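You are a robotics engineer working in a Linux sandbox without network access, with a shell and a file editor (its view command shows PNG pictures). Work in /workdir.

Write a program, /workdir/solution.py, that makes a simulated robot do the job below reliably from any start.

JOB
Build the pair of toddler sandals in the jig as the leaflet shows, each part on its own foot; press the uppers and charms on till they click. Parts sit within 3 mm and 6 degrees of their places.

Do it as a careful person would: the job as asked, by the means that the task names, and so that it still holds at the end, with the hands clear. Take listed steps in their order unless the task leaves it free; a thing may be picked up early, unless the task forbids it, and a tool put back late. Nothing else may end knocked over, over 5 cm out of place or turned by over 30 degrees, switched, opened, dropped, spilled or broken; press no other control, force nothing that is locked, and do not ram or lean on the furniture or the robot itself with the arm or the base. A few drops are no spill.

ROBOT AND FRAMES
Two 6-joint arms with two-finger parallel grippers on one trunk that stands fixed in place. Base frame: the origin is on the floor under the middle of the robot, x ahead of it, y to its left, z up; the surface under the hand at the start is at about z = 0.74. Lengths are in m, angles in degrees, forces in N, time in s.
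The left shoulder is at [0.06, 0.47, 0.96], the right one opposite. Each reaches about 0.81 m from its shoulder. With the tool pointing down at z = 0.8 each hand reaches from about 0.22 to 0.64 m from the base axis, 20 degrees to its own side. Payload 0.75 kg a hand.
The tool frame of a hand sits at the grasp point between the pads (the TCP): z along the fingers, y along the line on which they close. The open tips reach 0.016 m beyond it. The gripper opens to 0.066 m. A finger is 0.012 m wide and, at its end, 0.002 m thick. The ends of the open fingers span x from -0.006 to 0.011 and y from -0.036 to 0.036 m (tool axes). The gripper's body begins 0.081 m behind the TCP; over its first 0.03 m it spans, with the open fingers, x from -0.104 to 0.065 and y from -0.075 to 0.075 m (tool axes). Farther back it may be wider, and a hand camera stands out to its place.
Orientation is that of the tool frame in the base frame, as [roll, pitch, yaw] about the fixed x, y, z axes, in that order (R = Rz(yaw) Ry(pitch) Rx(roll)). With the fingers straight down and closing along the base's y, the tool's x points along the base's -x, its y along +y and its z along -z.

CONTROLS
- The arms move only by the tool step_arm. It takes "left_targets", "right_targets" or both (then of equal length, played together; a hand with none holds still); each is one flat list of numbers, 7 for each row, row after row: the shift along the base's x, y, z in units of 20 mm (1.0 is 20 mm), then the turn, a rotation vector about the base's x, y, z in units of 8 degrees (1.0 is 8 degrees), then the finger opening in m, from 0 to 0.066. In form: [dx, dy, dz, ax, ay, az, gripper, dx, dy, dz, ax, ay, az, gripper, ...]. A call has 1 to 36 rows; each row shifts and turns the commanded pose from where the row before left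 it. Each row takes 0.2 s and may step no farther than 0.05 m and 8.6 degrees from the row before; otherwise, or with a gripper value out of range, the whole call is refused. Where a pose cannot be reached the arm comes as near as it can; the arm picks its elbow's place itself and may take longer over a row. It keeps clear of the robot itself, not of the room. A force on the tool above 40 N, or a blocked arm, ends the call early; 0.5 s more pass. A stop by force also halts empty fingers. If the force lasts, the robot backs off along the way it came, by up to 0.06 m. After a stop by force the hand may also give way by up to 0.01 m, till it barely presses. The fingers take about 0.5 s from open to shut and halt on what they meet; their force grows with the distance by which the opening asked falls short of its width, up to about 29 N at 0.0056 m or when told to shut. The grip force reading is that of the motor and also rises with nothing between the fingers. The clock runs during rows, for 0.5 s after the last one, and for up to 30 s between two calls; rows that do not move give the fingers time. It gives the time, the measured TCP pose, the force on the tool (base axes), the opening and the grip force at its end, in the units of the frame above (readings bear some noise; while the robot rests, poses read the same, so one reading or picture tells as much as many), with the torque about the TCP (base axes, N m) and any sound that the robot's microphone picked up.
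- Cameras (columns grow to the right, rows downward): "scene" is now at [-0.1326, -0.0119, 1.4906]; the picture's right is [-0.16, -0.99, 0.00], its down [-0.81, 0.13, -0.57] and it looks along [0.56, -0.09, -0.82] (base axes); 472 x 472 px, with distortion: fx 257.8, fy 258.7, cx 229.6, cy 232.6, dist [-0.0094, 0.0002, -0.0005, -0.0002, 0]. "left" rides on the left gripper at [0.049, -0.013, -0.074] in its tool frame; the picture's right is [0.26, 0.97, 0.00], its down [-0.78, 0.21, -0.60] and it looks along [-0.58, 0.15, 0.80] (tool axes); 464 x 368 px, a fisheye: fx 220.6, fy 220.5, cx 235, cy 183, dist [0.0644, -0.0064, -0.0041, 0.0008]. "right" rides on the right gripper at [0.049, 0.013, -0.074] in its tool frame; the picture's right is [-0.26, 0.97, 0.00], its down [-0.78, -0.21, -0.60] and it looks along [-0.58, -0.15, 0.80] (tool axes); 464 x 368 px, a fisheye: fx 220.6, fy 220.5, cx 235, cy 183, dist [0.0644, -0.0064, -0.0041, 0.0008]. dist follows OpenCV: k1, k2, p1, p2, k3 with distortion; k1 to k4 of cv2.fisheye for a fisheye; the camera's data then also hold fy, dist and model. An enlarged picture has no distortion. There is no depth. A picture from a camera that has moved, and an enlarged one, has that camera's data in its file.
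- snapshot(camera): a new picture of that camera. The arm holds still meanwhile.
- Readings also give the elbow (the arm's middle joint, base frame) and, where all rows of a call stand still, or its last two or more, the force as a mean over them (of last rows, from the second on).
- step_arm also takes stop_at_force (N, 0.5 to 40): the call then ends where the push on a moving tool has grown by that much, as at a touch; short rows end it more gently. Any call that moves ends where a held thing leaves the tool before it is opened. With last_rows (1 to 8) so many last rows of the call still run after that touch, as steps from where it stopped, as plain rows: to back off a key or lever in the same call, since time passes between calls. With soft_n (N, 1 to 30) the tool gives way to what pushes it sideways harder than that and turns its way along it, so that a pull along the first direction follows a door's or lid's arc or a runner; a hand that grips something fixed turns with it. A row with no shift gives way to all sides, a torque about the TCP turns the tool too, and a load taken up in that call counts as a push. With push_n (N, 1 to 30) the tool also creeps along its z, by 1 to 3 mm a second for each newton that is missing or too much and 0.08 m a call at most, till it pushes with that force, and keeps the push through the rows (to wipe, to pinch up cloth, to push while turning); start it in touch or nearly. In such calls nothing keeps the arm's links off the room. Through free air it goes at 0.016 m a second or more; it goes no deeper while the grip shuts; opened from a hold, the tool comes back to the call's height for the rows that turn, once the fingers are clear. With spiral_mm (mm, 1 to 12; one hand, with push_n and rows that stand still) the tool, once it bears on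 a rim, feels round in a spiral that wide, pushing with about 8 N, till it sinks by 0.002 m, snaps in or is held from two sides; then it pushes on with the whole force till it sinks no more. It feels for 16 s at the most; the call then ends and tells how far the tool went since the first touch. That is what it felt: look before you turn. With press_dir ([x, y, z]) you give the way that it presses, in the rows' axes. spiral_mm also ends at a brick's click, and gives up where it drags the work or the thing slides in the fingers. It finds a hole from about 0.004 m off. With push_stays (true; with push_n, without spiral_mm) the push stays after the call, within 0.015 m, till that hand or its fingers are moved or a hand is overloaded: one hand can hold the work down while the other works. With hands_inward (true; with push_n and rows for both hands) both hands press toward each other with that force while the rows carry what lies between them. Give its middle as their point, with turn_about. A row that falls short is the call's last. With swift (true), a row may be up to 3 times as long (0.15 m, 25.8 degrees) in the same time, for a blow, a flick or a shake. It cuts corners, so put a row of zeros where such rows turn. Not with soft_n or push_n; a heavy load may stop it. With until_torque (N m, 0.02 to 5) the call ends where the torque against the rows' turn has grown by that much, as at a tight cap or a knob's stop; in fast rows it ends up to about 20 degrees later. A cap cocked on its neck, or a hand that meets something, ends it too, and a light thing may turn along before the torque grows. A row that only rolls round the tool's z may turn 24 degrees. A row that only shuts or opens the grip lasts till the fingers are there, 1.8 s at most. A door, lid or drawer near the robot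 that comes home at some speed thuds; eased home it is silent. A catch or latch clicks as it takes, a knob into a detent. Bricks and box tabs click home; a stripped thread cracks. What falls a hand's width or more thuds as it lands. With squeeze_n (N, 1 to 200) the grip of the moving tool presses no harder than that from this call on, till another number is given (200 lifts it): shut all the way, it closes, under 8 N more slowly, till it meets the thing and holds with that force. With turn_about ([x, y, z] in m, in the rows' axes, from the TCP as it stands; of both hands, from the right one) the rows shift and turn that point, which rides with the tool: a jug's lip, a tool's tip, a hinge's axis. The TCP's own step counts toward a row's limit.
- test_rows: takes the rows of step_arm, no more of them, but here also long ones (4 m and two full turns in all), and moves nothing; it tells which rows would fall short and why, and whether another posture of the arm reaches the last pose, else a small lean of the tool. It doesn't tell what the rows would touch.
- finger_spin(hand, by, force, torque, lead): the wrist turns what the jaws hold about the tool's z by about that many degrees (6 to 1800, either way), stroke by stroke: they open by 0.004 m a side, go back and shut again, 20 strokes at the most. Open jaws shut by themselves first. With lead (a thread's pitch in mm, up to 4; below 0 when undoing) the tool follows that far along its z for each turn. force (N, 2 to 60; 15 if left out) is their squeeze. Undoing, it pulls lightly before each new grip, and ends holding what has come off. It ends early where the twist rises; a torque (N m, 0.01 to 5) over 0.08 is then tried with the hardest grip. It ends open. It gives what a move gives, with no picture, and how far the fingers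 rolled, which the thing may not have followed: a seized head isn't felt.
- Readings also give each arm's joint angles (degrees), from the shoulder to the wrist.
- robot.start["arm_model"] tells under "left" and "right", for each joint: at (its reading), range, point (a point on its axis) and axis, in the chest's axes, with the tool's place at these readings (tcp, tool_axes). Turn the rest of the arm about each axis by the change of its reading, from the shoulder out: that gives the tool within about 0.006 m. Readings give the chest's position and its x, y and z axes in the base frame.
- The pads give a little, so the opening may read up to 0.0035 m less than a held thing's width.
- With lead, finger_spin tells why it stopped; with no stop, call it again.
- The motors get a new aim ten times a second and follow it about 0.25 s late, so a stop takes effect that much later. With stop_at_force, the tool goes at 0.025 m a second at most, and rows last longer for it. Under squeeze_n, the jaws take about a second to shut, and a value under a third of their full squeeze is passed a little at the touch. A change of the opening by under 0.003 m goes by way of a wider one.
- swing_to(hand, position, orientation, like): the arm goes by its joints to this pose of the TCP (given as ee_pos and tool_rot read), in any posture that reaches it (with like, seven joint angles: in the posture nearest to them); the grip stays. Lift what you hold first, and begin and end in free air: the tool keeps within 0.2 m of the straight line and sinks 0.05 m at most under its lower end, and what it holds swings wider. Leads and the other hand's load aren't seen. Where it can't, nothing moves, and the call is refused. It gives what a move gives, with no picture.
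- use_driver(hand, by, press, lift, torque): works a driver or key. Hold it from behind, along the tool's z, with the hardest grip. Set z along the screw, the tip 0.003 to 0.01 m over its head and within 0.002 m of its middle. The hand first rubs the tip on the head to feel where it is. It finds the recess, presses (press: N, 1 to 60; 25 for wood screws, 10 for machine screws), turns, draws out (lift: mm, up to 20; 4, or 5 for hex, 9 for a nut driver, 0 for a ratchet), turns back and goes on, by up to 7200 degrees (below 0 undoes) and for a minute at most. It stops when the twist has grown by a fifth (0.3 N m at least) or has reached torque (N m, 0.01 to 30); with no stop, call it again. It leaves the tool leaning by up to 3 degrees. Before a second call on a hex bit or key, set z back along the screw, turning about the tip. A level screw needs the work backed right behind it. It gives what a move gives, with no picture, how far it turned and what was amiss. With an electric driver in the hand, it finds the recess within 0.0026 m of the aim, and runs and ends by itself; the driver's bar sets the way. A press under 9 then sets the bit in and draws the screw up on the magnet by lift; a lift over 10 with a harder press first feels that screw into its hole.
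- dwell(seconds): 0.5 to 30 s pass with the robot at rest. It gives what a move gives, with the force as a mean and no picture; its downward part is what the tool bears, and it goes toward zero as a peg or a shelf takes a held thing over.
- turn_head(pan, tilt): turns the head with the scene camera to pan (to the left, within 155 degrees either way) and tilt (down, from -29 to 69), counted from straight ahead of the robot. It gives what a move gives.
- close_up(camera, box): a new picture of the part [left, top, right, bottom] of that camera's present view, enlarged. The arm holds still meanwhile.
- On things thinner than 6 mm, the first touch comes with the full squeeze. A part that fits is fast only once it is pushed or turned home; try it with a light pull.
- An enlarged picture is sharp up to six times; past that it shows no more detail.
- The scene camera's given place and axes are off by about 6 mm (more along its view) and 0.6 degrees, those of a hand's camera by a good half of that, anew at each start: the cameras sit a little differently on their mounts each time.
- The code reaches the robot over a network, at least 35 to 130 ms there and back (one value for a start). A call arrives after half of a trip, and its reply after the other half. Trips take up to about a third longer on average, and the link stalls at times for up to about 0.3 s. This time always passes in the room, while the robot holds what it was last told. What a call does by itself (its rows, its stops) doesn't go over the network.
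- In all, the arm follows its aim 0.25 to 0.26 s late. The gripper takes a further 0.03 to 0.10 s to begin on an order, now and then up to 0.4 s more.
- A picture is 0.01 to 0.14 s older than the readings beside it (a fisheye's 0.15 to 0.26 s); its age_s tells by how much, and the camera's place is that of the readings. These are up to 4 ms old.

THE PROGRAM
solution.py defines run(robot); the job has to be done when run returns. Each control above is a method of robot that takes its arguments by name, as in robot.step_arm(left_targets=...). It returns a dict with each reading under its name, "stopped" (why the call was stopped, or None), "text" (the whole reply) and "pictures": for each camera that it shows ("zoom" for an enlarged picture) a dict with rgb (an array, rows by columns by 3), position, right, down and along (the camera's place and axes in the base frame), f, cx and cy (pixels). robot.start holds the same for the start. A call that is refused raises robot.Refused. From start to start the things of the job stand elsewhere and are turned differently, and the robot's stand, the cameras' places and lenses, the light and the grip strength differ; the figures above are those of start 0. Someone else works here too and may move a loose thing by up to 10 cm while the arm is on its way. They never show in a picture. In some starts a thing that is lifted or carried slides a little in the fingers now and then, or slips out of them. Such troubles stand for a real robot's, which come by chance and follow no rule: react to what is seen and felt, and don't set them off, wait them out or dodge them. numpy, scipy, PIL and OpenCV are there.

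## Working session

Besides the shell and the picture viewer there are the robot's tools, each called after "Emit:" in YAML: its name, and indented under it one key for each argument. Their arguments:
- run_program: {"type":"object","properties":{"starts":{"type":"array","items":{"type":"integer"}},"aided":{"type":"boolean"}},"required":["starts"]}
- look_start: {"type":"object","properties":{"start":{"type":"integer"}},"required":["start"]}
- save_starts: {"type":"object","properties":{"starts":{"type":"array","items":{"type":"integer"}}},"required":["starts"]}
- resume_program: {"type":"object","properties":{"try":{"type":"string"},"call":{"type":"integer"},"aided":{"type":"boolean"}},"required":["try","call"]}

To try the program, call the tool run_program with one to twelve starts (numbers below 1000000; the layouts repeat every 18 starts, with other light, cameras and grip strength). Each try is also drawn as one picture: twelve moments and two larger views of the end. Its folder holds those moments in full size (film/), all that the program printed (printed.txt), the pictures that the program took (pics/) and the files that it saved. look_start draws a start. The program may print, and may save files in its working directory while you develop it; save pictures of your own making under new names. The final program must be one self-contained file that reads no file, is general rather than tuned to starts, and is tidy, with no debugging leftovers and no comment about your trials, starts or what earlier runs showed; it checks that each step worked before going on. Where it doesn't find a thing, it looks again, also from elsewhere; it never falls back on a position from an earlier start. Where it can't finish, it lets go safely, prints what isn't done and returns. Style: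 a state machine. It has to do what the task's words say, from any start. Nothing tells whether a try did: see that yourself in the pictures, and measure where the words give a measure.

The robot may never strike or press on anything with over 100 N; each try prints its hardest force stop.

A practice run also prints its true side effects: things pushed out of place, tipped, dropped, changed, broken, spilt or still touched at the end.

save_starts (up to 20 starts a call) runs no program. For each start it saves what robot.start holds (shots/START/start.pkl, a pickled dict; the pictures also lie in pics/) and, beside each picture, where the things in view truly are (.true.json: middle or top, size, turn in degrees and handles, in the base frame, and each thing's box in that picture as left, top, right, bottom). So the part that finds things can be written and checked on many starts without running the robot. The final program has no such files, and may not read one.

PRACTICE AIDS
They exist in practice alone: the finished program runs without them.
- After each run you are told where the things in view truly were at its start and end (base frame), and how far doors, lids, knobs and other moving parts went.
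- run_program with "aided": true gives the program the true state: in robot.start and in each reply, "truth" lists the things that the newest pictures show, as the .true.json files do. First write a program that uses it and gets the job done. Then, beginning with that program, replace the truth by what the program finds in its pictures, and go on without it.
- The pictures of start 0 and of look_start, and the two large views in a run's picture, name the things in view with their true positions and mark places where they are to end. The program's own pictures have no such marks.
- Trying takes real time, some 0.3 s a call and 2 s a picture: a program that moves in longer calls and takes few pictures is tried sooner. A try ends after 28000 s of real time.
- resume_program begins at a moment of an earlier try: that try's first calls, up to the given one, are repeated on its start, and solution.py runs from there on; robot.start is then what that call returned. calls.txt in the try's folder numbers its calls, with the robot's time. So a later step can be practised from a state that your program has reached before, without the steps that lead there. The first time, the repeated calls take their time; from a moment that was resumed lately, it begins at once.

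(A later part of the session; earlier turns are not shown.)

```bash
cd /workdir; ls runs | tail -12; ls runs/032_start19 | head; cat dev/lg.sh; for s in runs/032_start*; do echo == $s; grep -h -E "TEST|KNOCK|DROPPED|RESULT|CHOOSE|gripped|examine|SCOUT|scout" $s/log.txt 2>/dev/null | cut -c1-200 | awk '/TEST/{p=($0~/heel cup/)} p' ; done | head -230
```

```text
030_start30
030_start33
030_start35
030_start52
031_start19
031_start29
031_start51
031_start53
032_start19
032_start20
032_start22
032_start27
calls.txt
film
film.png
log.txt
looks
moves.pkl
pics
printed.txt
scouts
solution.py
#!/bin/bash
# lg.sh RUNDIR PATTERN WIDTH
grep -n "${2:-CHOOSE\|REPLAN\|STOP\|stopped\|BACK OFF\|SEARCH\|overlap\|stroked\|scouted\|Error}" runs/$1/log.txt | sed 's/np.float64//g; s/array//g; s/np\.//g; s/ [0-9]*r\]/]/; s/  */ /g' | cut -c1-${3:-150}
== runs/032_start19
[267 422s 675r] TEST left heel cup [-0.   -0.38 -0.93] False
[267 422s 675r] KNOCK ['righting', 'left', 0, 60, array([0.37, 0.22]), 0.0492, 'leans', -30, 30, 'fall', 0]
[269 429s 683r] examine left heel cup {'left heel cup': (np.float64(0.76), False, 0), 'right heel cup': (np.float64(0.73), False, 0)} [-1.34  1.18  0.   -0.   -0.   -0.44]
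[271 433s 689r] examine left heel cup {'left heel cup': (np.float64(0.59), False, 0), 'right heel cup': (np.float64(0.57), False, 0)} [ 0.14 -0.47 -0.    0.   -0.    0.4 ]
[278 442s 702r] KNOCK ['righting', 'left', 0, 60, array([0.55, 0.43]), 0.0492, 'leans', -30, 30, 'fall', 0]
[280 448s 709r] examine left heel cup {'left heel cup': (np.float64(0.79), False, 0), 'right heel cup': (np.float64(0.73), False, 0)} [-0.58  0.73  0.   -0.   -0.   -0.22]
[282 452s 716r] examine left heel cup {'left heel cup': (np.float64(0.6), False, 0), 'right heel cup': (np.float64(0.57), False, 0)} [ 0.05 -0.32 -0.    0.    0.   -0.09]
[288 466s 726r] gripped 0.0491 0.0492 33.6
[297 482s 754r] examine left heel cup {'left heel cup': (np.float64(0.57), np.True_, 96)} [  5.23  -4.08  18.38  35.68   5.43 -16.49]
[297 482s 755r] KNOCK ['righting', 'left', 96, 156, array([0.55, 0.47]), 0.0506, 'leans', -29, 30, 'fall', 0]
[299 488s 762r] examine left heel cup {'left heel cup': (np.float64(0.6), np.True_, 97)} [-0.02 -1.26 -0.46  0.12  1.44  3.43]
[301 492s 768r] examine left heel cup {'left heel cup': (np.float64(0.58), np.True_, 83)} [  -3.45    8.82   31.52   16.42 -178.45   -0.63]
[302 496s 772r] KNOCK ['righting', 'left', 83, 161, array([0.38, 0.18]), 0.0504, 'leans', -42, 36, 'fall', 0]
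[304 502s 779r] examine left heel cup {'left heel cup': (np.float64(0.75), np.True_, 95)} [  -0.81  -11.99   29.84   11.71 -177.99   -3.7 ]
[304 502s 780r] KNOCK ['righting', 'left', 95, 162, array([0.55, 0.45]), 0.0504, 'leans', -29, 36, 'fall', 0]
[306 510s 789r] examine left heel cup {'left heel cup': (np.float64(0.6), np.True_, 87)} [  -3.46    3.82   36.21   18.86 -176.97    4.75]
[306 510s 789r] DROPPED left heel cup ([0.546, 0.469, 0.764], 96)
[315 516s 804r] SCOUT left heel cup [0.55 0.46 0.76] 2
[318 523s 812r] scouted [0.55 0.47 0.76] (np.float64(0.72), np.float64(0.52), np.True_, 97, array([0.55, 0.47, 0.77])) true-est [-1.56 -0.07 -2.71] yaw 12.4 tilt 96
[318 523s 813r] CHOOSE left heel cup ['righting', 'left', 97, 7, array([0.55, 0.46]), 0.0504, 'leans', 47, -42, 'fall', 0]
[320 530s 820r] examine left heel cup {'left heel cup': (np.float64(0.79), np.True_, 96)} [ 1.22 -2.43  0.11 -0.96 -0.24 -2.19]
[328 546s 834r] gripped 0.0053 0.0504 33.6
[339 553s 852r] SCOUT left heel cup [0.54 0.46 0.76] 14
[342 560s 860r] scouted [0.53 0.46 0.76] (np.float64(0.72), np.float64(0.52), np.True_, 97, array([0.53, 0.46, 0.77])) true-est [-1.12 -0.31 -3.34] yaw 13.0 tilt 96
[342 560s 861r] CHOOSE left heel cup ['righting', 'left', 97, 7, array([0.55, 0.47]), 0.0504, 'leans', -47, 42, 'fall', 0]
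[344 566s 867r] examine left heel cup {'left heel cup': (np.float64(0.61), np.True_, 95)} [ 2.21 -2.53 -0.67 -1.66 -0.54 -3.04]
[346 570s 874r] examine left heel cup {'left heel cup': (np.float64(0.91), np.True_, 95)} [-5.37 -2.25 -1.25 -0.79  1.53  0.55]
[349 578s 880r] gripped 0.0491 0.0504 33.5
[358 595s 909r] examine left heel cup {'left heel cup': (np.float64(0.81), np.False_, 0)} [ 0.36 -2.52 -3.32 -6.88 -0.07 -1.1 ]
[358 595s 910r] CHOOSE left heel cup [('left', 22, 0.4, [0.55, 0.47], 49), ('left', 22, 0.4, [0.46, 0.05], 49)]
[358 595s 910r] RESULT left heel cup approach 3 true-est [ 0.73  0.6  -0.29] yaw 0.1 tilt 0
[569 971s 1375r] TEST right heel cup [ 0.09  0.99 -0.06] True
[569 971s 1376r] KNOCK ['righting', 'left', 0, 60, array([0.47, 0.45]), 0.0492, 'leans', 30, -30, 'fall', 0]
[571 978s 1382r] examine right heel cup {'right heel cup': (np.float64(1.03), False, 0)} [-0.    0.16  0.    0.    0.   -0.7 ]
[577 990s 1393r] gripped 0.0491 0.0492 33.4
[586 1006s 1415r] examine right heel cup {'right heel cup': (np.float64(0.32), np.True_, 85)} [-4.52  2.3  13.36 24.67  7.24  1.46]
[595 1012s 1429r] SCOUT right heel cup [0.46 0.49 0.76] 2
[598 1019s 1436r] scouted [0.45 0.48 0.76] (np.float64(0.66), np.float64(0.45), np.True_, 93, array([0.45, 0.48, 0.77])) 
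[598 1019s 1436r] KNOCK ['righting', 'left', 93, 93, array([0.34, 0.23]), 0.0505, 'leans', 0, 0, 'fall', 0]
[600 1026s 1444r] examine right heel cup {'right heel cup': (np.float64(0.77), np.True_, 94)} [-0.21 -3.14  0.02  0.88  1.96  6.73]
[602 1030s 1449r] examine right heel cup {'right heel cup': (np.float64(0.72), np.True_, 94)} [ 0.05  1.09 -0.63  0.3  -1.5  -6.49]
[606 1040s 1455r] gripped 0.0491 0.0505 33.1
[617 1051s 1472r] KNOCK ['righting', 'left', 0, 60, array([0.45, 0.48]), 0.0491, 'leans', -30, 30, 'fall', 0]
[619 1058s 1477r] examine right heel cup {'right heel cup': (np.float64(0.91), np.False_, 0)} [ 0.22  0.05 -0.   -0.   -0.   -0.36]
[621 1062s 1484r] examine right heel cup {'right heel cup': (np.float64(0.78), np.False_, 0)} [ 0.02 -0.15 -0.    0.    0.   -0.65]
[623 1068s 1488r] gripped 0.0489 0.0491 33.1
[632 1084s 1511r] examine right heel cup {'right heel cup': (np.float64(0.66), np.True_, 94)} [-0.29 -2.36 19.22 33.68  0.19  0.54]
[632 1084s 1511r] DROPPED right heel cup None
[640 1090s 1524r] SCOUT right heel cup [0.48 0.46 0.76] 2
[643 1096s 1530r] scouted [0.47 0.45 0.76] (np.float64(0.73), np.float64(0.53), np.True_, 94, array([0.47, 0.45, 0.77])) 
[643 1096s 1531r] CHOOSE right heel cup ['righting', 'left', 94, 4, array([0.46, 0.47]), 0.0504, 'leans', -48, 42, 'fall', 0]
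[645 1104s 1539r] examine right heel cup {'right heel cup': (np.float64(0.7), np.True_, 92)} [-0.27 -2.94 -0.95 -1.49 -1.16 -0.14]
[649 1112s 1545r] gripped 0.0489 0.0504 33.1
[658 1128s 1570r] examine right heel cup {'right heel cup': (np.float64(0.89), np.False_, 0)} [-0.84 -0.92 -1.79 -3.53  0.12  3.96]
[658 1128s 1571r] CHOOSE right heel cup [('left', 22, 0.4, [0.46, 0.47], 49), ('left', 22, 0.4, [0.29, 0.08], 49), ('right', 22, 0.4, [0.29, 0.08], 49), ('right', 22, 0.4, [0.46, -0.07], 49)]
[658 1128s 1571r] RESULT right heel cup approach 2 
== runs/032_start20
[281 458s 729r] TEST left heel cup [-0.   -0.38 -0.93] False
[281 458s 730r] KNOCK ['righting', 'right', 0, 66, array([ 0.35, -0.47]), 0.049, 'leans', 30, -36, 'fall', 0]
[288 476s 748r] gripped 0.0486 0.049 29.0
[297 493s 774r] examine left heel cup {'left heel cup': None} None
[316 499s 806r] SCOUT left heel cup [ 0.34 -0.41  0.76] 5
[319 511s 816r] scouted [ 0.35 -0.41  0.76] (np.float64(0.47), np.float64(0.38), np.True_, 73, array([ 0.36, -0.36,  0.77])) true-est [-16.99 -63.26 -14.56] yaw 116.6 tilt 153
[319 511s 816r] SCOUT left heel cup [ 0.37 -0.44  0.76] 4
[322 518s 826r] scouted [ 0.37 -0.41  0.76] (np.float64(0.55), np.float64(0.5), np.True_, 154, array([ 0.36, -0.42,  0.75])) true-est [-9.64  1.45 -0.51] yaw 4.1 tilt 153
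[322 518s 826r] SCOUT left heel cup [ 0.34 -0.41  0.76] 3
[325 524s 837r] scouted [ 0.35 -0.41  0.76] (np.float64(0.65), np.float64(0.57), np.True_, 154, array([ 0.36, -0.42,  0.75])) true-est [-9.78  1.21 -1.74] yaw 0.7 tilt 153
[325 524s 837r] DROPPED left heel cup ([0.347, -0.423, 0.752], 153)
[344 532s 869r] SCOUT left heel cup [ 0.34 -0.41  0.76] 5
[347 544s 879r] scouted [ 0.35 -0.41  0.76] (np.float64(0.51), np.float64(0.43), True, 72, array([ 0.37, -0.36,  0.73])) true-est [-19.91 -62.02  19.64] yaw 131.3 tilt 153
[347 544s 879r] SCOUT left heel cup [ 0.37 -0.44  0.76] 4
[350 551s 887r] scouted [ 0.37 -0.41  0.76] (np.float64(0.56), np.float64(0.51), np.True_, 153, array([ 0.36, -0.42,  0.75])) true-est [-9.73  1.47  0.41] yaw 4.0 tilt 153
[350 551s 888r] CHOOSE left heel cup ['righting', 'right', 153, 69, array([ 0.46, -0.52]), 0.0496, 'leans', 42, -42, 'fall', 0]
[352 557s 895r] examine left heel cup {'left heel cup': (np.float64(0.73), np.True_, 153)} [-0.3  -0.47 -0.65  0.37 -0.71 -0.17]
[354 561s 900r] examine left heel cup {'left heel cup': (np.float64(0.65), np.True_, 153)} [ 0.16 -0.14 -0.22  0.4  -0.26  0.25]
[357 568s 906r] gripped 0.0493 0.0496 29.0
[366 585s 930r] examine left heel cup {'left heel cup': (np.float64(0.4), np.True_, 153)} [ -6.88   0.9   29.7  -82.47 -14.14  -7.51]
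[376 591s 947r] SCOUT left heel cup [ 0.49 -0.57  0.76] 14
[379 598s 953r] scouted [ 0.48 -0.58  0.76] (np.float64(0.53), np.float64(0.45), np.True_, 153, array([ 0.47, -0.57,  0.76])) true-est [-12.91   0.25  -3.45] yaw 0.5 tilt 153
[379 598s 953r] SCOUT left heel cup [ 0.46 -0.52  0.76] 13
[382 602s 959r] scouted [ 0.45 -0.56  0.76] (np.float64(0.38), np.float64(0.29), np.False_, 0, array([ 0.47, -0.56,  0.76])) true-est [-8.93 -8.38 -8.29] yaw -164.6 tilt 153
[382 602s 960r] SCOUT left heel cup [ 0.32 -0.5   0.74] 12
[385 607s 967r] scouted [ 0.49 -0.57  0.76] (np.float64(0.64), np.float64(0.54), np.True_, 153, array([ 0.47, -0.56,  0.75])) true-est [-11.16  -0.89  -1.26] yaw -4.9 tilt 153
[385 607s 968r] CHOOSE left heel cup ['righting', 'right', 153, 69, array([ 0.46, -0.52]), 0.0496, 'leans', -42, 42, 'fall', 0]
[387 614s 975r] examine left heel cup {'left heel cup': (np.float64(0.73), np.True_, 154)} [-0.38 -2.72  1.09 -1.05  1.06  0.18]
[392 624s 983r] gripped 0.0493 0.0496 28.8
[401 639s 1006r] examine left heel cup {'left heel cup': (np.float64(0.38), np.False_, 0)} [ -5.39  28.49  15.14   3.28 -99.73 146.06]
[411 645s 1021r] SCOUT left heel cup [ 0.48 -0.58  0.76] 14
[414 652s 1028r] scouted [ 0.48 -0.57  0.76] (np.float64(0.57), np.float64(0.48), np.True_, 153, array([ 0.47, -0.56,  0.76])) true-est [-11.92   1.17  -3.22] yaw 0.2 tilt 153
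[414 652s 1029r] CHOOSE left heel cup ['righting', 'right', 153, 69, array([ 0.46, -0.52]), 0.0496, 'leans', -42, 42, 'fall', 0]
[416 659s 1035r] examine left heel cup {'left heel cup': (np.float64(0.77), np.True_, 153)} [ 1.24 -0.38  1.78 -0.29 -0.27 -0.13]
[422 672s 1046r] gripped 0.049 0.0496 28.9
[431 687s 1070r] examine left heel cup {'left heel cup': (np.float64(0.35), np.False_, 0)} [  -1.67   31.31   22.91   33.47   78.45 -113.9 ]
[441 692s 1088r] SCOUT left heel cup [ 0.48 -0.59  0.76] 14
[444 700s 1096r] scouted [ 0.48 -0.58  0.76] (np.float64(0.52), np.float64(0.44), np.True_, 153, array([ 0.47, -0.57,  0.75])) true-est [-12.69   1.48  -2.86] yaw 0.8 tilt 153
[445 700s 1098r] scouted [ 0.47 -0.59  0.76] (np.float64(0.49), np.float64(0.43), np.True_, 153, array([ 0.47, -0.57,  0.75])) true-est [-12.74   1.56  -2.5 ] yaw -0.6 tilt 153
[445 700s 1098r] SCOUT left heel cup [ 0.46 -0.52  0.76] 13
[448 705s 1106r] scouted [ 0.45 -0.56  0.76] (np.float64(0.37), np.float64(0.28), np.False_, 0, array([ 0.47, -0.56,  0.76])) true-est [-9.09 -7.41 -8.29] yaw -164.0 tilt 153
[448 705s 1106r] SCOUT left heel cup [ 0.32 -0.5   0.74] 12
[451 709s 1114r] scouted [ 0.49 -0.57  0.76] (np.float64(0.63), np.float64(0.53), np.True_, 153, array([ 0.47, -0.57,  0.75])) true-est [-11.47   0.47  -1.18] yaw -3.9 tilt 153
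[451 709s 1116r] CHOOSE left heel cup ['righting', 'right', 153, 69, array([ 0.46, -0.56]), 0.0496, 'leans', 42, -42, 'fall', 0]
[453 715s 1123r] examine left heel cup {'left heel cup': (np.float64(0.66), np.True_, 152)} [-0.79 -0.66  0.87  0.53  1.03  0.75]
[455 720s 1129r] examine left heel cup {'left heel cup': (np.float64(0.43), np.True_, 153)} [-0.13  0.06 -0.13 -0.33 -0.06 -0.06]
[466 727s 1148r] SCOUT left heel cup [ 0.48 -0.59  0.76] 14
[469 734s 1155r] scouted [ 0.48 -0.58  0.76] (np.float64(0.51), np.float64(0.43), np.True_, 153, array([ 0.47, -0.57,  0.75])) true-est [-12.85   1.66  -2.97] yaw 0.3 tilt 153
[470 734s 1158r] scouted [ 0.47 -0.59  0.76] (np.float64(0.46), np.float64(0.4), np.True_, 153, array([ 0.47, -0.57,  0.75])) true-est [-12.82   1.67  -2.75] yaw -0.8 tilt 153
[470 734s 1158r] SCOUT left heel cup [ 0.47 -0.57  0.75] 13
[473 739s 1164r] scouted [ 0.45 -0.56  0.76] (np.float64(0.37), np.float64(0.3), np.True_, 152, array([ 0.47, -0.57,  0.75])) true-est [-12.43   1.57   0.07] yaw -1.0 tilt 153
[473 739s 1164r] SCOUT left heel cup [ 0.32 -0.5   0.74] 12
[476 743s 1172r] scouted [ 0.49 -0.58  0.76] (np.float64(0.67), np.float64(0.58), np.True_, 152, array([ 0.47, -0.57,  0.75])) true-est [-11.32   0.48  -0.94] yaw -4.4 tilt 153
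[476 743s 1173r] CHOOSE left heel cup ['righting', 'right', 152, 68, array([ 0.46, -0.56]), 0.0496, 'leans', 42, -42, 'fall', 0]
[478 749s 1179r] examine left heel cup {'left heel cup': (np.float64(0.64), np.True_, 152)} [-1.01 -0.99  0.49  0.15  0.98  0.54]
[480 753s 1184r] examine left heel cup {'left heel cup': (np.float64(0.5), np.True_, 152)} [ 0.03 -0.11 -0.56 -0.02 -0.19  0.14]
[482 758s 1188r] gripped 0.0493 0.0496 29.1
[491 776s 1216r] examine left heel cup {'left heel cup': (np.float64(0.36), np.True_, 150)} [ -1.27  -3.46  27.47 -80.12 -31.87 -10.45]
[505 782s 1237r] SCOUT left heel cup [ 0.44 -0.51  0.76] 15
[508 792s 1244r] scouted [ 0.46 -0.5   0.76] (np.float64(0.61), np.float64(0.55), np.True_, 153, array([ 0.45, -0.52,  0.75])) true-est [-10.35   1.67  -1.64] yaw -0.2 tilt 153
[508 792s 1245r] CHOOSE left heel cup ['righting', 'right', 153, 84, array([ 0.46, -0.56]), 0.0496, 'leans', 15, -54, 'fall', 0]
[510 799s 1254r] examine left heel cup {'left heel cup': (np.float64(0.55), np.False_, 0)} [  -2.6    13.35   27.12   16.2  -172.22   40.65]
[510 799s 1255r] CHOOSE left heel cup [('right', 22, 0.4, [0.46, -0.53], 49), ('right', 22, 0.4, [0.47, -0.1], 49)]
[510 799s 1255r] RESULT left heel cup approach 7 true-est [-15.25   9.2   -8.29] yaw -169.3 tilt 153
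[630 996s 1510r] TEST right heel cup [-0.26 -0.96 -0.06] True
[630 996s 1511r] KNOCK ['righting', 'left', 0, 72, array([0.48, 0.26]), 0.0491, 'leans', 30, -42, 'fall', 0]
[632 1008s 1519r] examine right heel cup {'right heel cup': (np.float64(1.04), False, 0)} [-0.03 -0.32 -0.   -0.    0.   -0.36]
[636 1016s 1527r] gripped 0.049 0.0491 29.1
[645 1033s 1549r] examine right heel cup {'right heel cup': (np.float64(0.23), np.True_, 163)} [ -3.38  -1.86  31.41 -71.33  78.49  44.51]
[660 1040s 1578r] SCOUT right heel cup [ 0.44 -0.51  0.76] 5
[663 1054s 1586r] scouted [ 0.45 -0.5   0.76] (np.float64(0.62), np.float64(0.57), np.True_, 154, array([ 0.46, -0.51,  0.75])) 
[663 1054s 1587r] KNOCK ['righting', 'right', 154, 82, array([0.37, 0.01]), 0.0509, 'leans', -42, 30, 'fall', 0]
[665 1060s 1595r] examine right heel cup {'right heel cup': (np.float64(0.65), np.True_, 154)} [-0.12 -0.52  1.05 -0.51 -0.5   1.38]
[672 1077s 1609r] gripped 0.049 0.0509 29.0
[681 1092s 1632r] examine right heel cup {'right heel cup': (np.float64(0.67), np.True_, 75)} [ -2.86  19.59  35.42   9.69 169.87 -32.68]
[681 1092s 1633r] KNOCK ['righting', 'left', 75, 75, array([0.37, 0.03]), 0.0494, 'leans', 0, 0, 'fall', 0]
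[684 1104s 1643r] examine right heel cup {'right heel cup': (np.float64(0.59), np.True_, 92)} [  1.94  -0.52  35.2   45.73 168.92 -20.16]
[684 1104s 1643r] DROPPED right heel cup None
[698 1110s 1667r] SCOUT right heel cup [0.36 0.04 0.76] 5
[701 1123s 1675r] scouted [0.35 0.04 0.76] (np.float64(0.78), np.float64(0.62), np.True_, 92, array([0.35, 0.03, 0.76])) 
[701 1123s 1676r] CHOOSE right heel cup ['righting', 'left', 92, 2, array([0.35, 0.03]), 0.0494, 'leans', -47, 42, 'fall', 0]
[703 1130s 1682r] examine right heel cup {'right heel cup': (np.float64(0.7), np.True_, 93)} [-2.24  1.54 -2.25 -1.46  3.17 18.48]
[703 1130s 1683r] CHOOSE right heel cup ['righting', 'left', 92, 15, array([0.35, 0.03]), 0.0495, 'leans', 29, -48, 'fall', 0]
[705 1136s 1692r] examine right heel cup {'right heel cup': (np.float64(0.68), np.True_, 92)} [-1.3  -0.82  0.56 -0.29 -3.03  7.88]
[705 1136s 1693r] CHOOSE right heel cup ['righting', 'left', 92, 2, array([0.35, 0.03]), 0.0494, 'leans', -45, 42, 'fall', 0]
[707 1145s 1702r] examine right heel cup {'right heel cup': (np.float64(0.67), np.True_, 92)} [ 0.09 -0.85  0.54  0.9   4.09 -0.88]
[709 1149s 1708r] examine right heel cup {'right heel cup': (np.float64(0.48), np.True_, 93)} [-3.12 -0.48  0.13 -0.23  2.13 -1.24]
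[713 1158s 1716r] gripped 0.0518 0.0494 29.0
[724 1180s 1751r] examine right heel cup {'right heel cup': (np.float64(0.63), np.False_, 0)} [ 0.   -1.25 -0.47  0.19  1.   -9.39]
[724 1180s 1752r] CHOOSE right heel cup [('right', 22, 0.4, [0.35, 0.03], 49), ('right', 22, 0.4, [0.47, -0.22], 49)]
[724 1180s 1752r] RESULT right heel cup approach 5 
== runs/032_start22
[245 403s 622r] TEST right heel cup [-0.   -0.38 -0.93] False
[245 403s 623r] KNOCK ['righting', 'left', 0, 60, array([0.3 , 0.17]), 0.0491, 'leans', -30, 30, 'fall', 0]
[248 413s 633r] examine right heel cup {'right heel cup': (np.float64(0.8), False, 0), 'left heel cup': (np.float64(0.7), False, 0)} [-0.37 -0.42  0.   -0.   -0.   -0.42]
[250 418s 639r] examine right heel cup {'right heel cup': (np.float64(0.65), False, 0), 'left heel cup': (np.float64(0.6), False, 0)} [ 0.39 -0.98 -0.    0.    0.    0.32]
[256 430s 649r] gripped 0.0488 0.0491 33.0
[265 447s 676r] examine right heel cup {'right heel cup': (np.float64(0.63), np.True_, 94)} [-0.6  -2.75 20.46 33.64 -0.52  3.38]
[265 447s 678r] KNOCK ['righting', 'left', 94, 162, array([0.35, 0.19]), 0.0512, 'leans', -42, 30, 'fall', 0]
[267 455s 686r] examine right heel cup {'right heel cup': (np.float64(0.65), np.True_, 93)} [ 0.18 -0.84 -3.91 -0.93 -0.24  2.75]
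[269 460s 695r] examine right heel cup {'right heel cup': (np.float64(0.6), np.True_, 91)} [  2.73  -0.87  40.53  23.35 172.71  -5.42]
[281 470s 716r] SCOUT right heel cup [0.33 0.14 0.76] 3
[284 478s 725r] scouted [0.32 0.13 0.76] (np.float64(0.73), np.float64(0.54), np.True_, 93, array([0.32, 0.13, 0.77])) 
[284 478s 725r] KNOCK ['righting', 'left', 93, 162, array([0.38, 0.22]), 0.0516, 'leans', -42, 30, 'fall', 0]
[286 485s 735r] examine right heel cup {'right heel cup': (np.float64(0.59), np.True_, 92)} [-0.83 -1.   -4.11 -0.42 -0.24  4.86]
[288 490s 743r] examine right heel cup {'right heel cup': (np.float64(0.61), np.True_, 88)} [   1.64    2.74   36.5   -20.34 -178.06    0.62]
[289 496s 747r] KNOCK ['righting', 'left', 87, 159, array([0.36, 0.2 ]), 0.0505, 'leans', 30, -42, 'fall', 0]
[291 500s 754r] examine right heel cup {'right heel cup': (np.float64(0.7), np.True_, 93)} [   1.24   -7.16   30.1   -12.82 -179.01    0.18]
[291 500s 755r] KNOCK ['righting', 'left', 93, 162, array([0.3 , 0.16]), 0.051, 'leans', -42, 30, 'fall', 0]
[293 506s 762r] examine right heel cup {'right heel cup': (np.float64(0.59), np.True_, 92)} [ 1.26 -0.29 -3.85 -1.19 -0.49  3.6 ]
[295 511s 770r] examine right heel cup {'right heel cup': (np.float64(0.62), np.True_, 86)} [  2.03   4.12  36.25  22.   177.33   3.58]
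[296 516s 773r] DROPPED right heel cup None
[307 520s 790r] SCOUT right heel cup [0.33 0.14 0.76] 3
[310 529s 800r] scouted [0.32 0.13 0.76] (np.float64(0.76), np.float64(0.56), np.True_, 93, array([0.32, 0.13, 0.77])) 
[319 548s 818r] gripped 0.0606 0.0614 32.5
[333 568s 849r] CHOOSE right heel cup ['righting', 'left', 93, 9, array([0.32, 0.11]), 0.0504, 'leans', 42, -42, 'fall', 0]
[335 574s 857r] examine right heel cup {'right heel cup': (np.float64(0.82), np.True_, 93)} [-1.72 -2.91 -0.25 -0.3  -1.61 -1.42]
[340 584s 866r] gripped 0.0492 0.0504 32.8
[349 600s 889r] examine right heel cup {'right heel cup': (np.float64(0.58), np.False_, 0)} [-1.78 -6.11 -3.79 -9.04 -0.17 -2.13]
[349 600s 890r] CHOOSE right heel cup [('right', -30, 3.8, [0.31, 0.11], 49), ('right', -30, 3.7, [0.41, -0.17], 49)]
[349 600s 890r] RESULT right heel cup approach 4 
[457 766s 1108r] TEST left heel cup [-0.13  0.99 -0.04] True
[457 766s 1109r] KNOCK ['righting', 'right', 0, 60, array([ 0.3 , -0.31]), 0.0492, 'leans', -30, 30, 'fall', 0]
[459 773s 1116r] examine left heel cup {'left heel cup': (np.float64(0.76), False, 0), 'right heel cup': (np.float64(0.62), False, 0)} [-0.59 -0.46 -0.    0.    0.   -0.16]
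[461 778s 1123r] examine left heel cup {'left heel cup': (np.float64(0.57), False, 0), 'right heel cup': (np.float64(0.48), False, 0)} [ 0.06  0.7  -0.    0.   -0.    0.48]
[465 787s 1130r] gripped 0.0488 0.0492 32.8
[474 804s 1158r] examine left heel cup {'left heel cup': (np.float64(0.67), np.True_, 97)} [  5.41  -3.33  20.73  36.81   4.75 -11.84]
[474 804s 1159r] KNOCK ['righting', 'right', 97, 97, array([ 0.29, -0.33]), 0.0507, 'leans', 0, 0, 'fall', 0]
[478 813s 1170r] examine left heel cup {'left heel cup': (np.float64(0.66), np.True_, 95)} [ 1.64 -2.26  0.6  -2.27  0.16 -2.54]
[486 828s 1184r] gripped 0.0106 0.0507 33.1
[504 836s 1209r] SCOUT left heel cup [ 0.3  -0.34  0.76] 3
[507 846s 1217r] scouted [ 0.31 -0.35  0.76] (np.float64(0.79), np.float64(0.6), np.True_, 97, array([ 0.31, -0.36,  0.77])) true-est [ 2.56  4.13 -4.49] yaw 14.0 tilt 96
[507 846s 1217r] DROPPED left heel cup ([0.311, -0.355, 0.764], 96)
[522 852s 1239r] SCOUT left heel cup [ 0.3  -0.34  0.76] 3
[525 861s 1249r] scouted [ 0.31 -0.35  0.76] (np.float64(0.81), np.float64(0.62), np.True_, 97, array([ 0.31, -0.36,  0.77])) true-est [ 2.88  4.14 -6.55] yaw 15.2 tilt 96
[525 861s 1250r] CHOOSE left heel cup ['righting', 'right', 97, 7, array([ 0.56, -0.54]), 0.0504, 'leans', -46, 42, 'fall', 0]
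[527 869s 1257r] examine left heel cup {'left heel cup': (np.float64(0.63), np.True_, 96)} [ 1.14 -4.81  1.27 -0.66 -1.19  0.39]
[534 883s 1269r] gripped 0.0089 0.0504 32.7
[552 890s 1293r] SCOUT left heel cup [ 0.32 -0.33  0.76] 15
[555 900s 1302r] scouted [ 0.32 -0.34  0.76] (np.float64(0.7), np.float64(0.51), np.True_, 97, array([ 0.33, -0.34,  0.77])) true-est [ 3.46  3.77 -4.02] yaw 13.8 tilt 96
[555 900s 1303r] CHOOSE left heel cup ['righting', 'right', 97, 13, array([ 0.36, -0.41]), 0.0504, 'leans', 41, -42, 'fall', 0]
[557 905s 1309r] examine left heel cup {'left heel cup': (np.float64(0.83), np.True_, 97)} [ 0.28 -1.64  0.75 -0.11 -0.25 -0.59]
[565 921s 1324r] gripped 0.0099 0.0504 31.4
[579 928s 1345r] SCOUT left heel cup [ 0.33 -0.33  0.76] 15
[582 936s 1352r] scouted [ 0.34 -0.34  0.76] (np.float64(0.7), np.float64(0.51), np.True_, 97, array([ 0.34, -0.34,  0.77])) true-est [ 2.62  4.27 -4.04] yaw 13.6 tilt 96
[582 936s 1353r] CHOOSE left heel cup ['righting', 'right', 97, 7, array([ 0.36, -0.41]), 0.0504, 'leans', 47, -42, 'fall', 0]
[584 942s 1360r] examine left heel cup {'left heel cup': (np.float64(0.81), np.True_, 96)} [ 0.7  -1.94  0.54 -0.64 -0.87 -1.28]
[594 961s 1377r] gripped 0.0084 0.0504 32.5
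[606 967s 1396r] SCOUT left heel cup [ 0.35 -0.32  0.76] 15
[609 975s 1403r] scouted [ 0.36 -0.33  0.76] (np.float64(0.72), np.float64(0.53), np.True_, 97, array([ 0.37, -0.33,  0.77])) true-est [ 2.39  4.51 -4.39] yaw 14.9 tilt 96
[617 995s 1421r] gripped 0.0477 0.0481 32.9
[631 1019s 1451r] CHOOSE left heel cup ['righting', 'right', 97, 7, array([ 0.46, -0.33]), 0.0504, 'leans', -46, 42, 'fall', 0]
[633 1025s 1457r] examine left heel cup {'left heel cup': (np.float64(0.68), np.True_, 96)} [-2.91 -3.01 -0.35 -0.26 -2.02  0.59]
[640 1039s 1468r] gripped 0.0488 0.0504 32.6
[649 1054s 1490r] examine left heel cup {'left heel cup': (np.float64(0.98), np.False_, 0)} [-2.02  2.56 -4.16 -7.27 -0.01 -0.13]
[649 1054s 1490r] CHOOSE left heel cup [('right', 22, 0.4, [0.45, -0.33], 49), ('right', 22, 0.4, [0.41, -0.06], 49)]
[649 1054s 1490r] RESULT left heel cup approach 7 true-est [ 3.77  3.91 -0.29] yaw 0.9 tilt 0
== runs/032_start27
[269 415s 671r] TEST right heel cup [-0.   -0.38 -0.93] False
[269 415s 672r] KNOCK ['righting', 'left', 0, 72, array([0.37, 0.11]), 0.0492, 'leans', 42, -30, 'fall', 0]
[272 425s 682r] examine right heel cup {'right heel cup': (np.float64(1.0), False, 0), 'left heel cup': (np.float64(0.83), False, 0)} [ 0.51 -0.48  0.   -0.    0.   -0.12]
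[277 435s 694r] gripped 0.0492 0.0492 20.5
[286 451s 718r] examine right heel cup {'right heel cup': None} None
[295 458s 735r] SCOUT right heel cup [0.32 0.1  0.76] 5
[298 466s 743r] scouted [0.32 0.1  0.76] (np.float64(0.42), np.float64(0.35), np.True_, 159, array([0.34, 0.09, 0.75])) 
[298 466s 743r] SCOUT right heel cup [0.35 0.07 0.76] 4
[301 470s 750r] scouted [0.33 0.08 0.76] (np.float64(0.42), np.float64(0.35), np.True_, 160, array([0.34, 0.09, 0.75])) 
[301 470s 750r] SCOUT right heel cup [0.32 0.1  0.76] 3
[304 474s 757r] scouted [0.32 0.1  0.76] (np.float64(0.44), np.float64(0.36), np.True_, 158, array([0.34, 0.09, 0.75])) 
[304 474s 757r] SCOUT right heel cup [0.34 0.11 0.76] 2
[307 478s 763r] scouted [0.35 0.07 0.76] (np.float64(0.44), np.float64(0.35), np.True_, 154, array([0.34, 0.09, 0.75])) 
[307 478s 763r] SCOUT right heel cup [0.37 0.11 0.76] 1
```

```bash
cd /workdir; cat dev/vl.py; sed -n '/\[522 852s/,/\[570/p' runs/032_start22/log.txt | cut -c1-220 | head -50
```

```text
# view looks: vl.py run idx...
exec(open('/workdir/dev/lib.py').read())
def load_look(run,k):
    D=pickle.load(open(f'/workdir/runs/{run}/looks/{k:03d}.pkl','rb')); pics=[]
    for d in D['pics']:
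        p=Picture.__new__(Picture); p.__dict__.update(d,_maps={}); p.rgb=(p.raw*(p.gain/255)).astype(np.float32); pics.append(p)
    D['pictures']=pics
    D['bodies']=[Body(mesh_for(*shape),T1,doubt) for kind,foot,shape,state,T0,T1,doubt in D['parts']]
    D['carried']=[Body(fingers_mesh(D['width']),np.eye(4),carried=True,mute=True)]
    if D['held']: D['carried'].append(Body(mesh_for(*D['held'][0]),D['held'][2],D['held'][3],carried=True))
    return D
if __name__=='__main__':
    ims=[];lab=[]
    for k in map(int,sys.argv[2:]):
        D=load_look(sys.argv[1],k)
        for p in D['pictures']: ims.append(overlay(p,D['eye'],D['bodies']+D['carried'],2)); lab.append(k)
    n=len(ims); sheet(ims,'/tmp/a.png',1 if n==1 else 2 if n<=4 else 3,928 if n<=2 else 760 if n<=4 else 560,lab)
[522 852s 1239r] SEARCH missing ['left heel cup']
[522 852s 1239r] SCOUT left heel cup [ 0.3  -0.34  0.76] 3
[524 861s 1247r] look#82 right blur 1.7 d [-0.14  0.14 -0.16 -0.01 -0.02  0.01] Ljig:0.88/109 Routs:1.00/87 Lball:0.73/22 Rball:1.00/13 Rfoot:0.96/27 Rstra:0.83/42 Lclov:1.00/19
[525 861s 1249r] scouted [ 0.31 -0.35  0.76] (np.float64(0.81), np.float64(0.62), np.True_, 97, array([ 0.31, -0.36,  0.77])) true-est [ 2.88  4.14 -6.55] yaw 15.2 tilt 96
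[525 861s 1250r] CHOOSE left heel cup ['righting', 'right', 97, 7, array([ 0.56, -0.54]), 0.0504, 'leans', -46, 42, 'fall', 0]
[527 869s 1257r] examine left heel cup {'left heel cup': (np.float64(0.63), np.True_, 96)} [ 1.14 -4.81  1.27 -0.66 -1.19  0.39]
[527 869s 1257r] look#83 right blur 2.8 d [-0.04 -0.79 -0.04  0.01 -0.17  0.16] Ljig:0.67/241 Rball:0.70/27 Rfoot:0.82/28 Lclov:0.55/20
      focus 0.54/117 moved [-0.18  1.23  0.96  0.27 -0.63  0.12] true-est [ 2.15  5.78 -2.89] yaw 16.6 tilt 96
[529 874s 1262r] look#84 right blur 2.0 d [ 0.12  0.06 -0.32 -0.08 -0.04  0.04] Ljig:0.55/124 Lball:1.00/12 Rball:0.61/23 Lheel:0.46/13 Rfoot:0.72/36 Lclov:0.55/20
      focus 0.62/172 moved [ 1.95 -2.28 -1.7  -1.57  0.13 -4.12] true-est [ 3.19  3.52 -1.1 ] yaw 19.1 tilt 95
      settle [3.96 0.49]
      settle [1.89 0.35]
[533 882s 1268r] at grasp 0.2 [-0.31 -0.06 -0.04  0.01 -0.03  0.25] [-1.5  0.8 -0.2]
[534 883s 1269r] gripped 0.0089 0.0504 32.7
      refresh left outsole 0.99 131 [-0.3  0. ]
      refresh right outsole 0.99 173 [ 0.3 -0.2]
      refresh left midsole 0.96 185 [ 0.7 -0.2]
      refresh right midsole 0.99 207 [ 0.4 -0.2]
      refresh left ball cushion 0.97 38 [-0.1 -0.3]
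      refresh right ball cushion 0.97 39 [-0.4  0.4]
      refresh left heel cushion 1.0 31 [0.1 0.2]
      refresh right heel cushion 1.0 38 [-0.2 -0.4]
      refresh left footbed 0.95 147 [0.  0.1]
      refresh right footbed 0.92 162 [0.4 0.1]
      refresh left toe cap 0.98 89 [0.3 0.5]
      refresh right toe cap 0.95 128 [1.4 0.2]
      refresh right heel cup 0.91 133 [0.1 1.2]
      refresh left strap 0.71 128 [-0.   0.7]
      refresh right strap 0.91 171 [ 0.3 -0.3]
      refresh left clover 1.0 28 [-0.5  0.2]
      refresh left star 0.9 30 [-0.6  0. ]
      refresh right flower 0.9 21 [-0.  0.]
      refresh right heart 1.0 21 [-0.7 -0.2]
[552 890s 1293r] SEARCH missing ['left heel cup']
[552 890s 1293r] SCOUT left heel cup [ 0.32 -0.33  0.76] 15
[554 900s 1299r] look#85 right blur 2.6 d [ 0.17  0.31 -0.05 -0.04  0.03  0.03] Ljig:0.88/145 Routs:0.99/96 Lmids:0.91/104 Lball:1.00/17 Rball:1.00/24 Rfoot:0.94/67 Rstra:0.82/11 Lclov:1.00/21
[555 900s 1302r] scouted [ 0.32 -0.34  0.76] (np.float64(0.7), np.float64(0.51), np.True_, 97, array([ 0.33, -0.34,  0.77])) true-est [ 3.46  3.77 -4.02] yaw 13.8 tilt 96
[555 900s 1303r] CHOOSE left heel cup ['righting', 'right', 97, 13, array([ 0.36, -0.41]), 0.0504, 'leans', 41, -42, 'fall', 0]
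[557 905s 1309r] examine left heel cup {'left heel cup': (np.float64(0.83), np.True_, 97)} [ 0.28 -1.64  0.75 -0.11 -0.25 -0.59]
[557 905s 1309r] look#86 right blur 2.2 d [-0.12  0.13 -0.29  0.02  0.    0.07] Ljig:0.71/119 Routs:1.00/35 Lball:0.89/28 Rball:0.96/23 Rheel:1.00/14 Rstra:1.00/29 Lclov:0.71/21
      focus 0.62/92 moved [-0.1   1.11 -0.03 -0.04  0.08 -0.6 ] true-est [ 3.11  4.34 -3.48] yaw 15.2 tilt 96
[559 910s 1314r] look#87 right blur 1.6 d [-0.08 -0.01 -0.13 -0.02  0.05  0.04] Ljig:0.20/30 Lball:0.78/37 Rball:0.76/37 Lclov:0.73/26
      focus 0.64/116 moved [ 2.22  0.51  0.37 -0.79 -1.07 -3.73] true-est [ 2.39  4.69 -3.91] yaw 19.8 tilt 95
      settle [3.83 2.9  2.7  2.25]
      settle [1.11]
[564 919s 1323r] at grasp -0.5 [ 0.24 -0.25  1.05  0.09  0.07  0.47] [-0.2 -0.1 -0.2]
[565 921s 1324r] gripped 0.0099 0.0504 31.4
      refresh left outsole 1.0 131 [-0.3 -0. ]
      refresh right outsole 0.99 173 [-0.2 -0.1]
      refresh left midsole 0.96 185 [ 0.6 -0.1]
```

```bash
cd /workdir; python3 dev/vl.py 032_start22 86 87 88 89 90 91 2>&1 | tail -3
```

```text
(no output)
```

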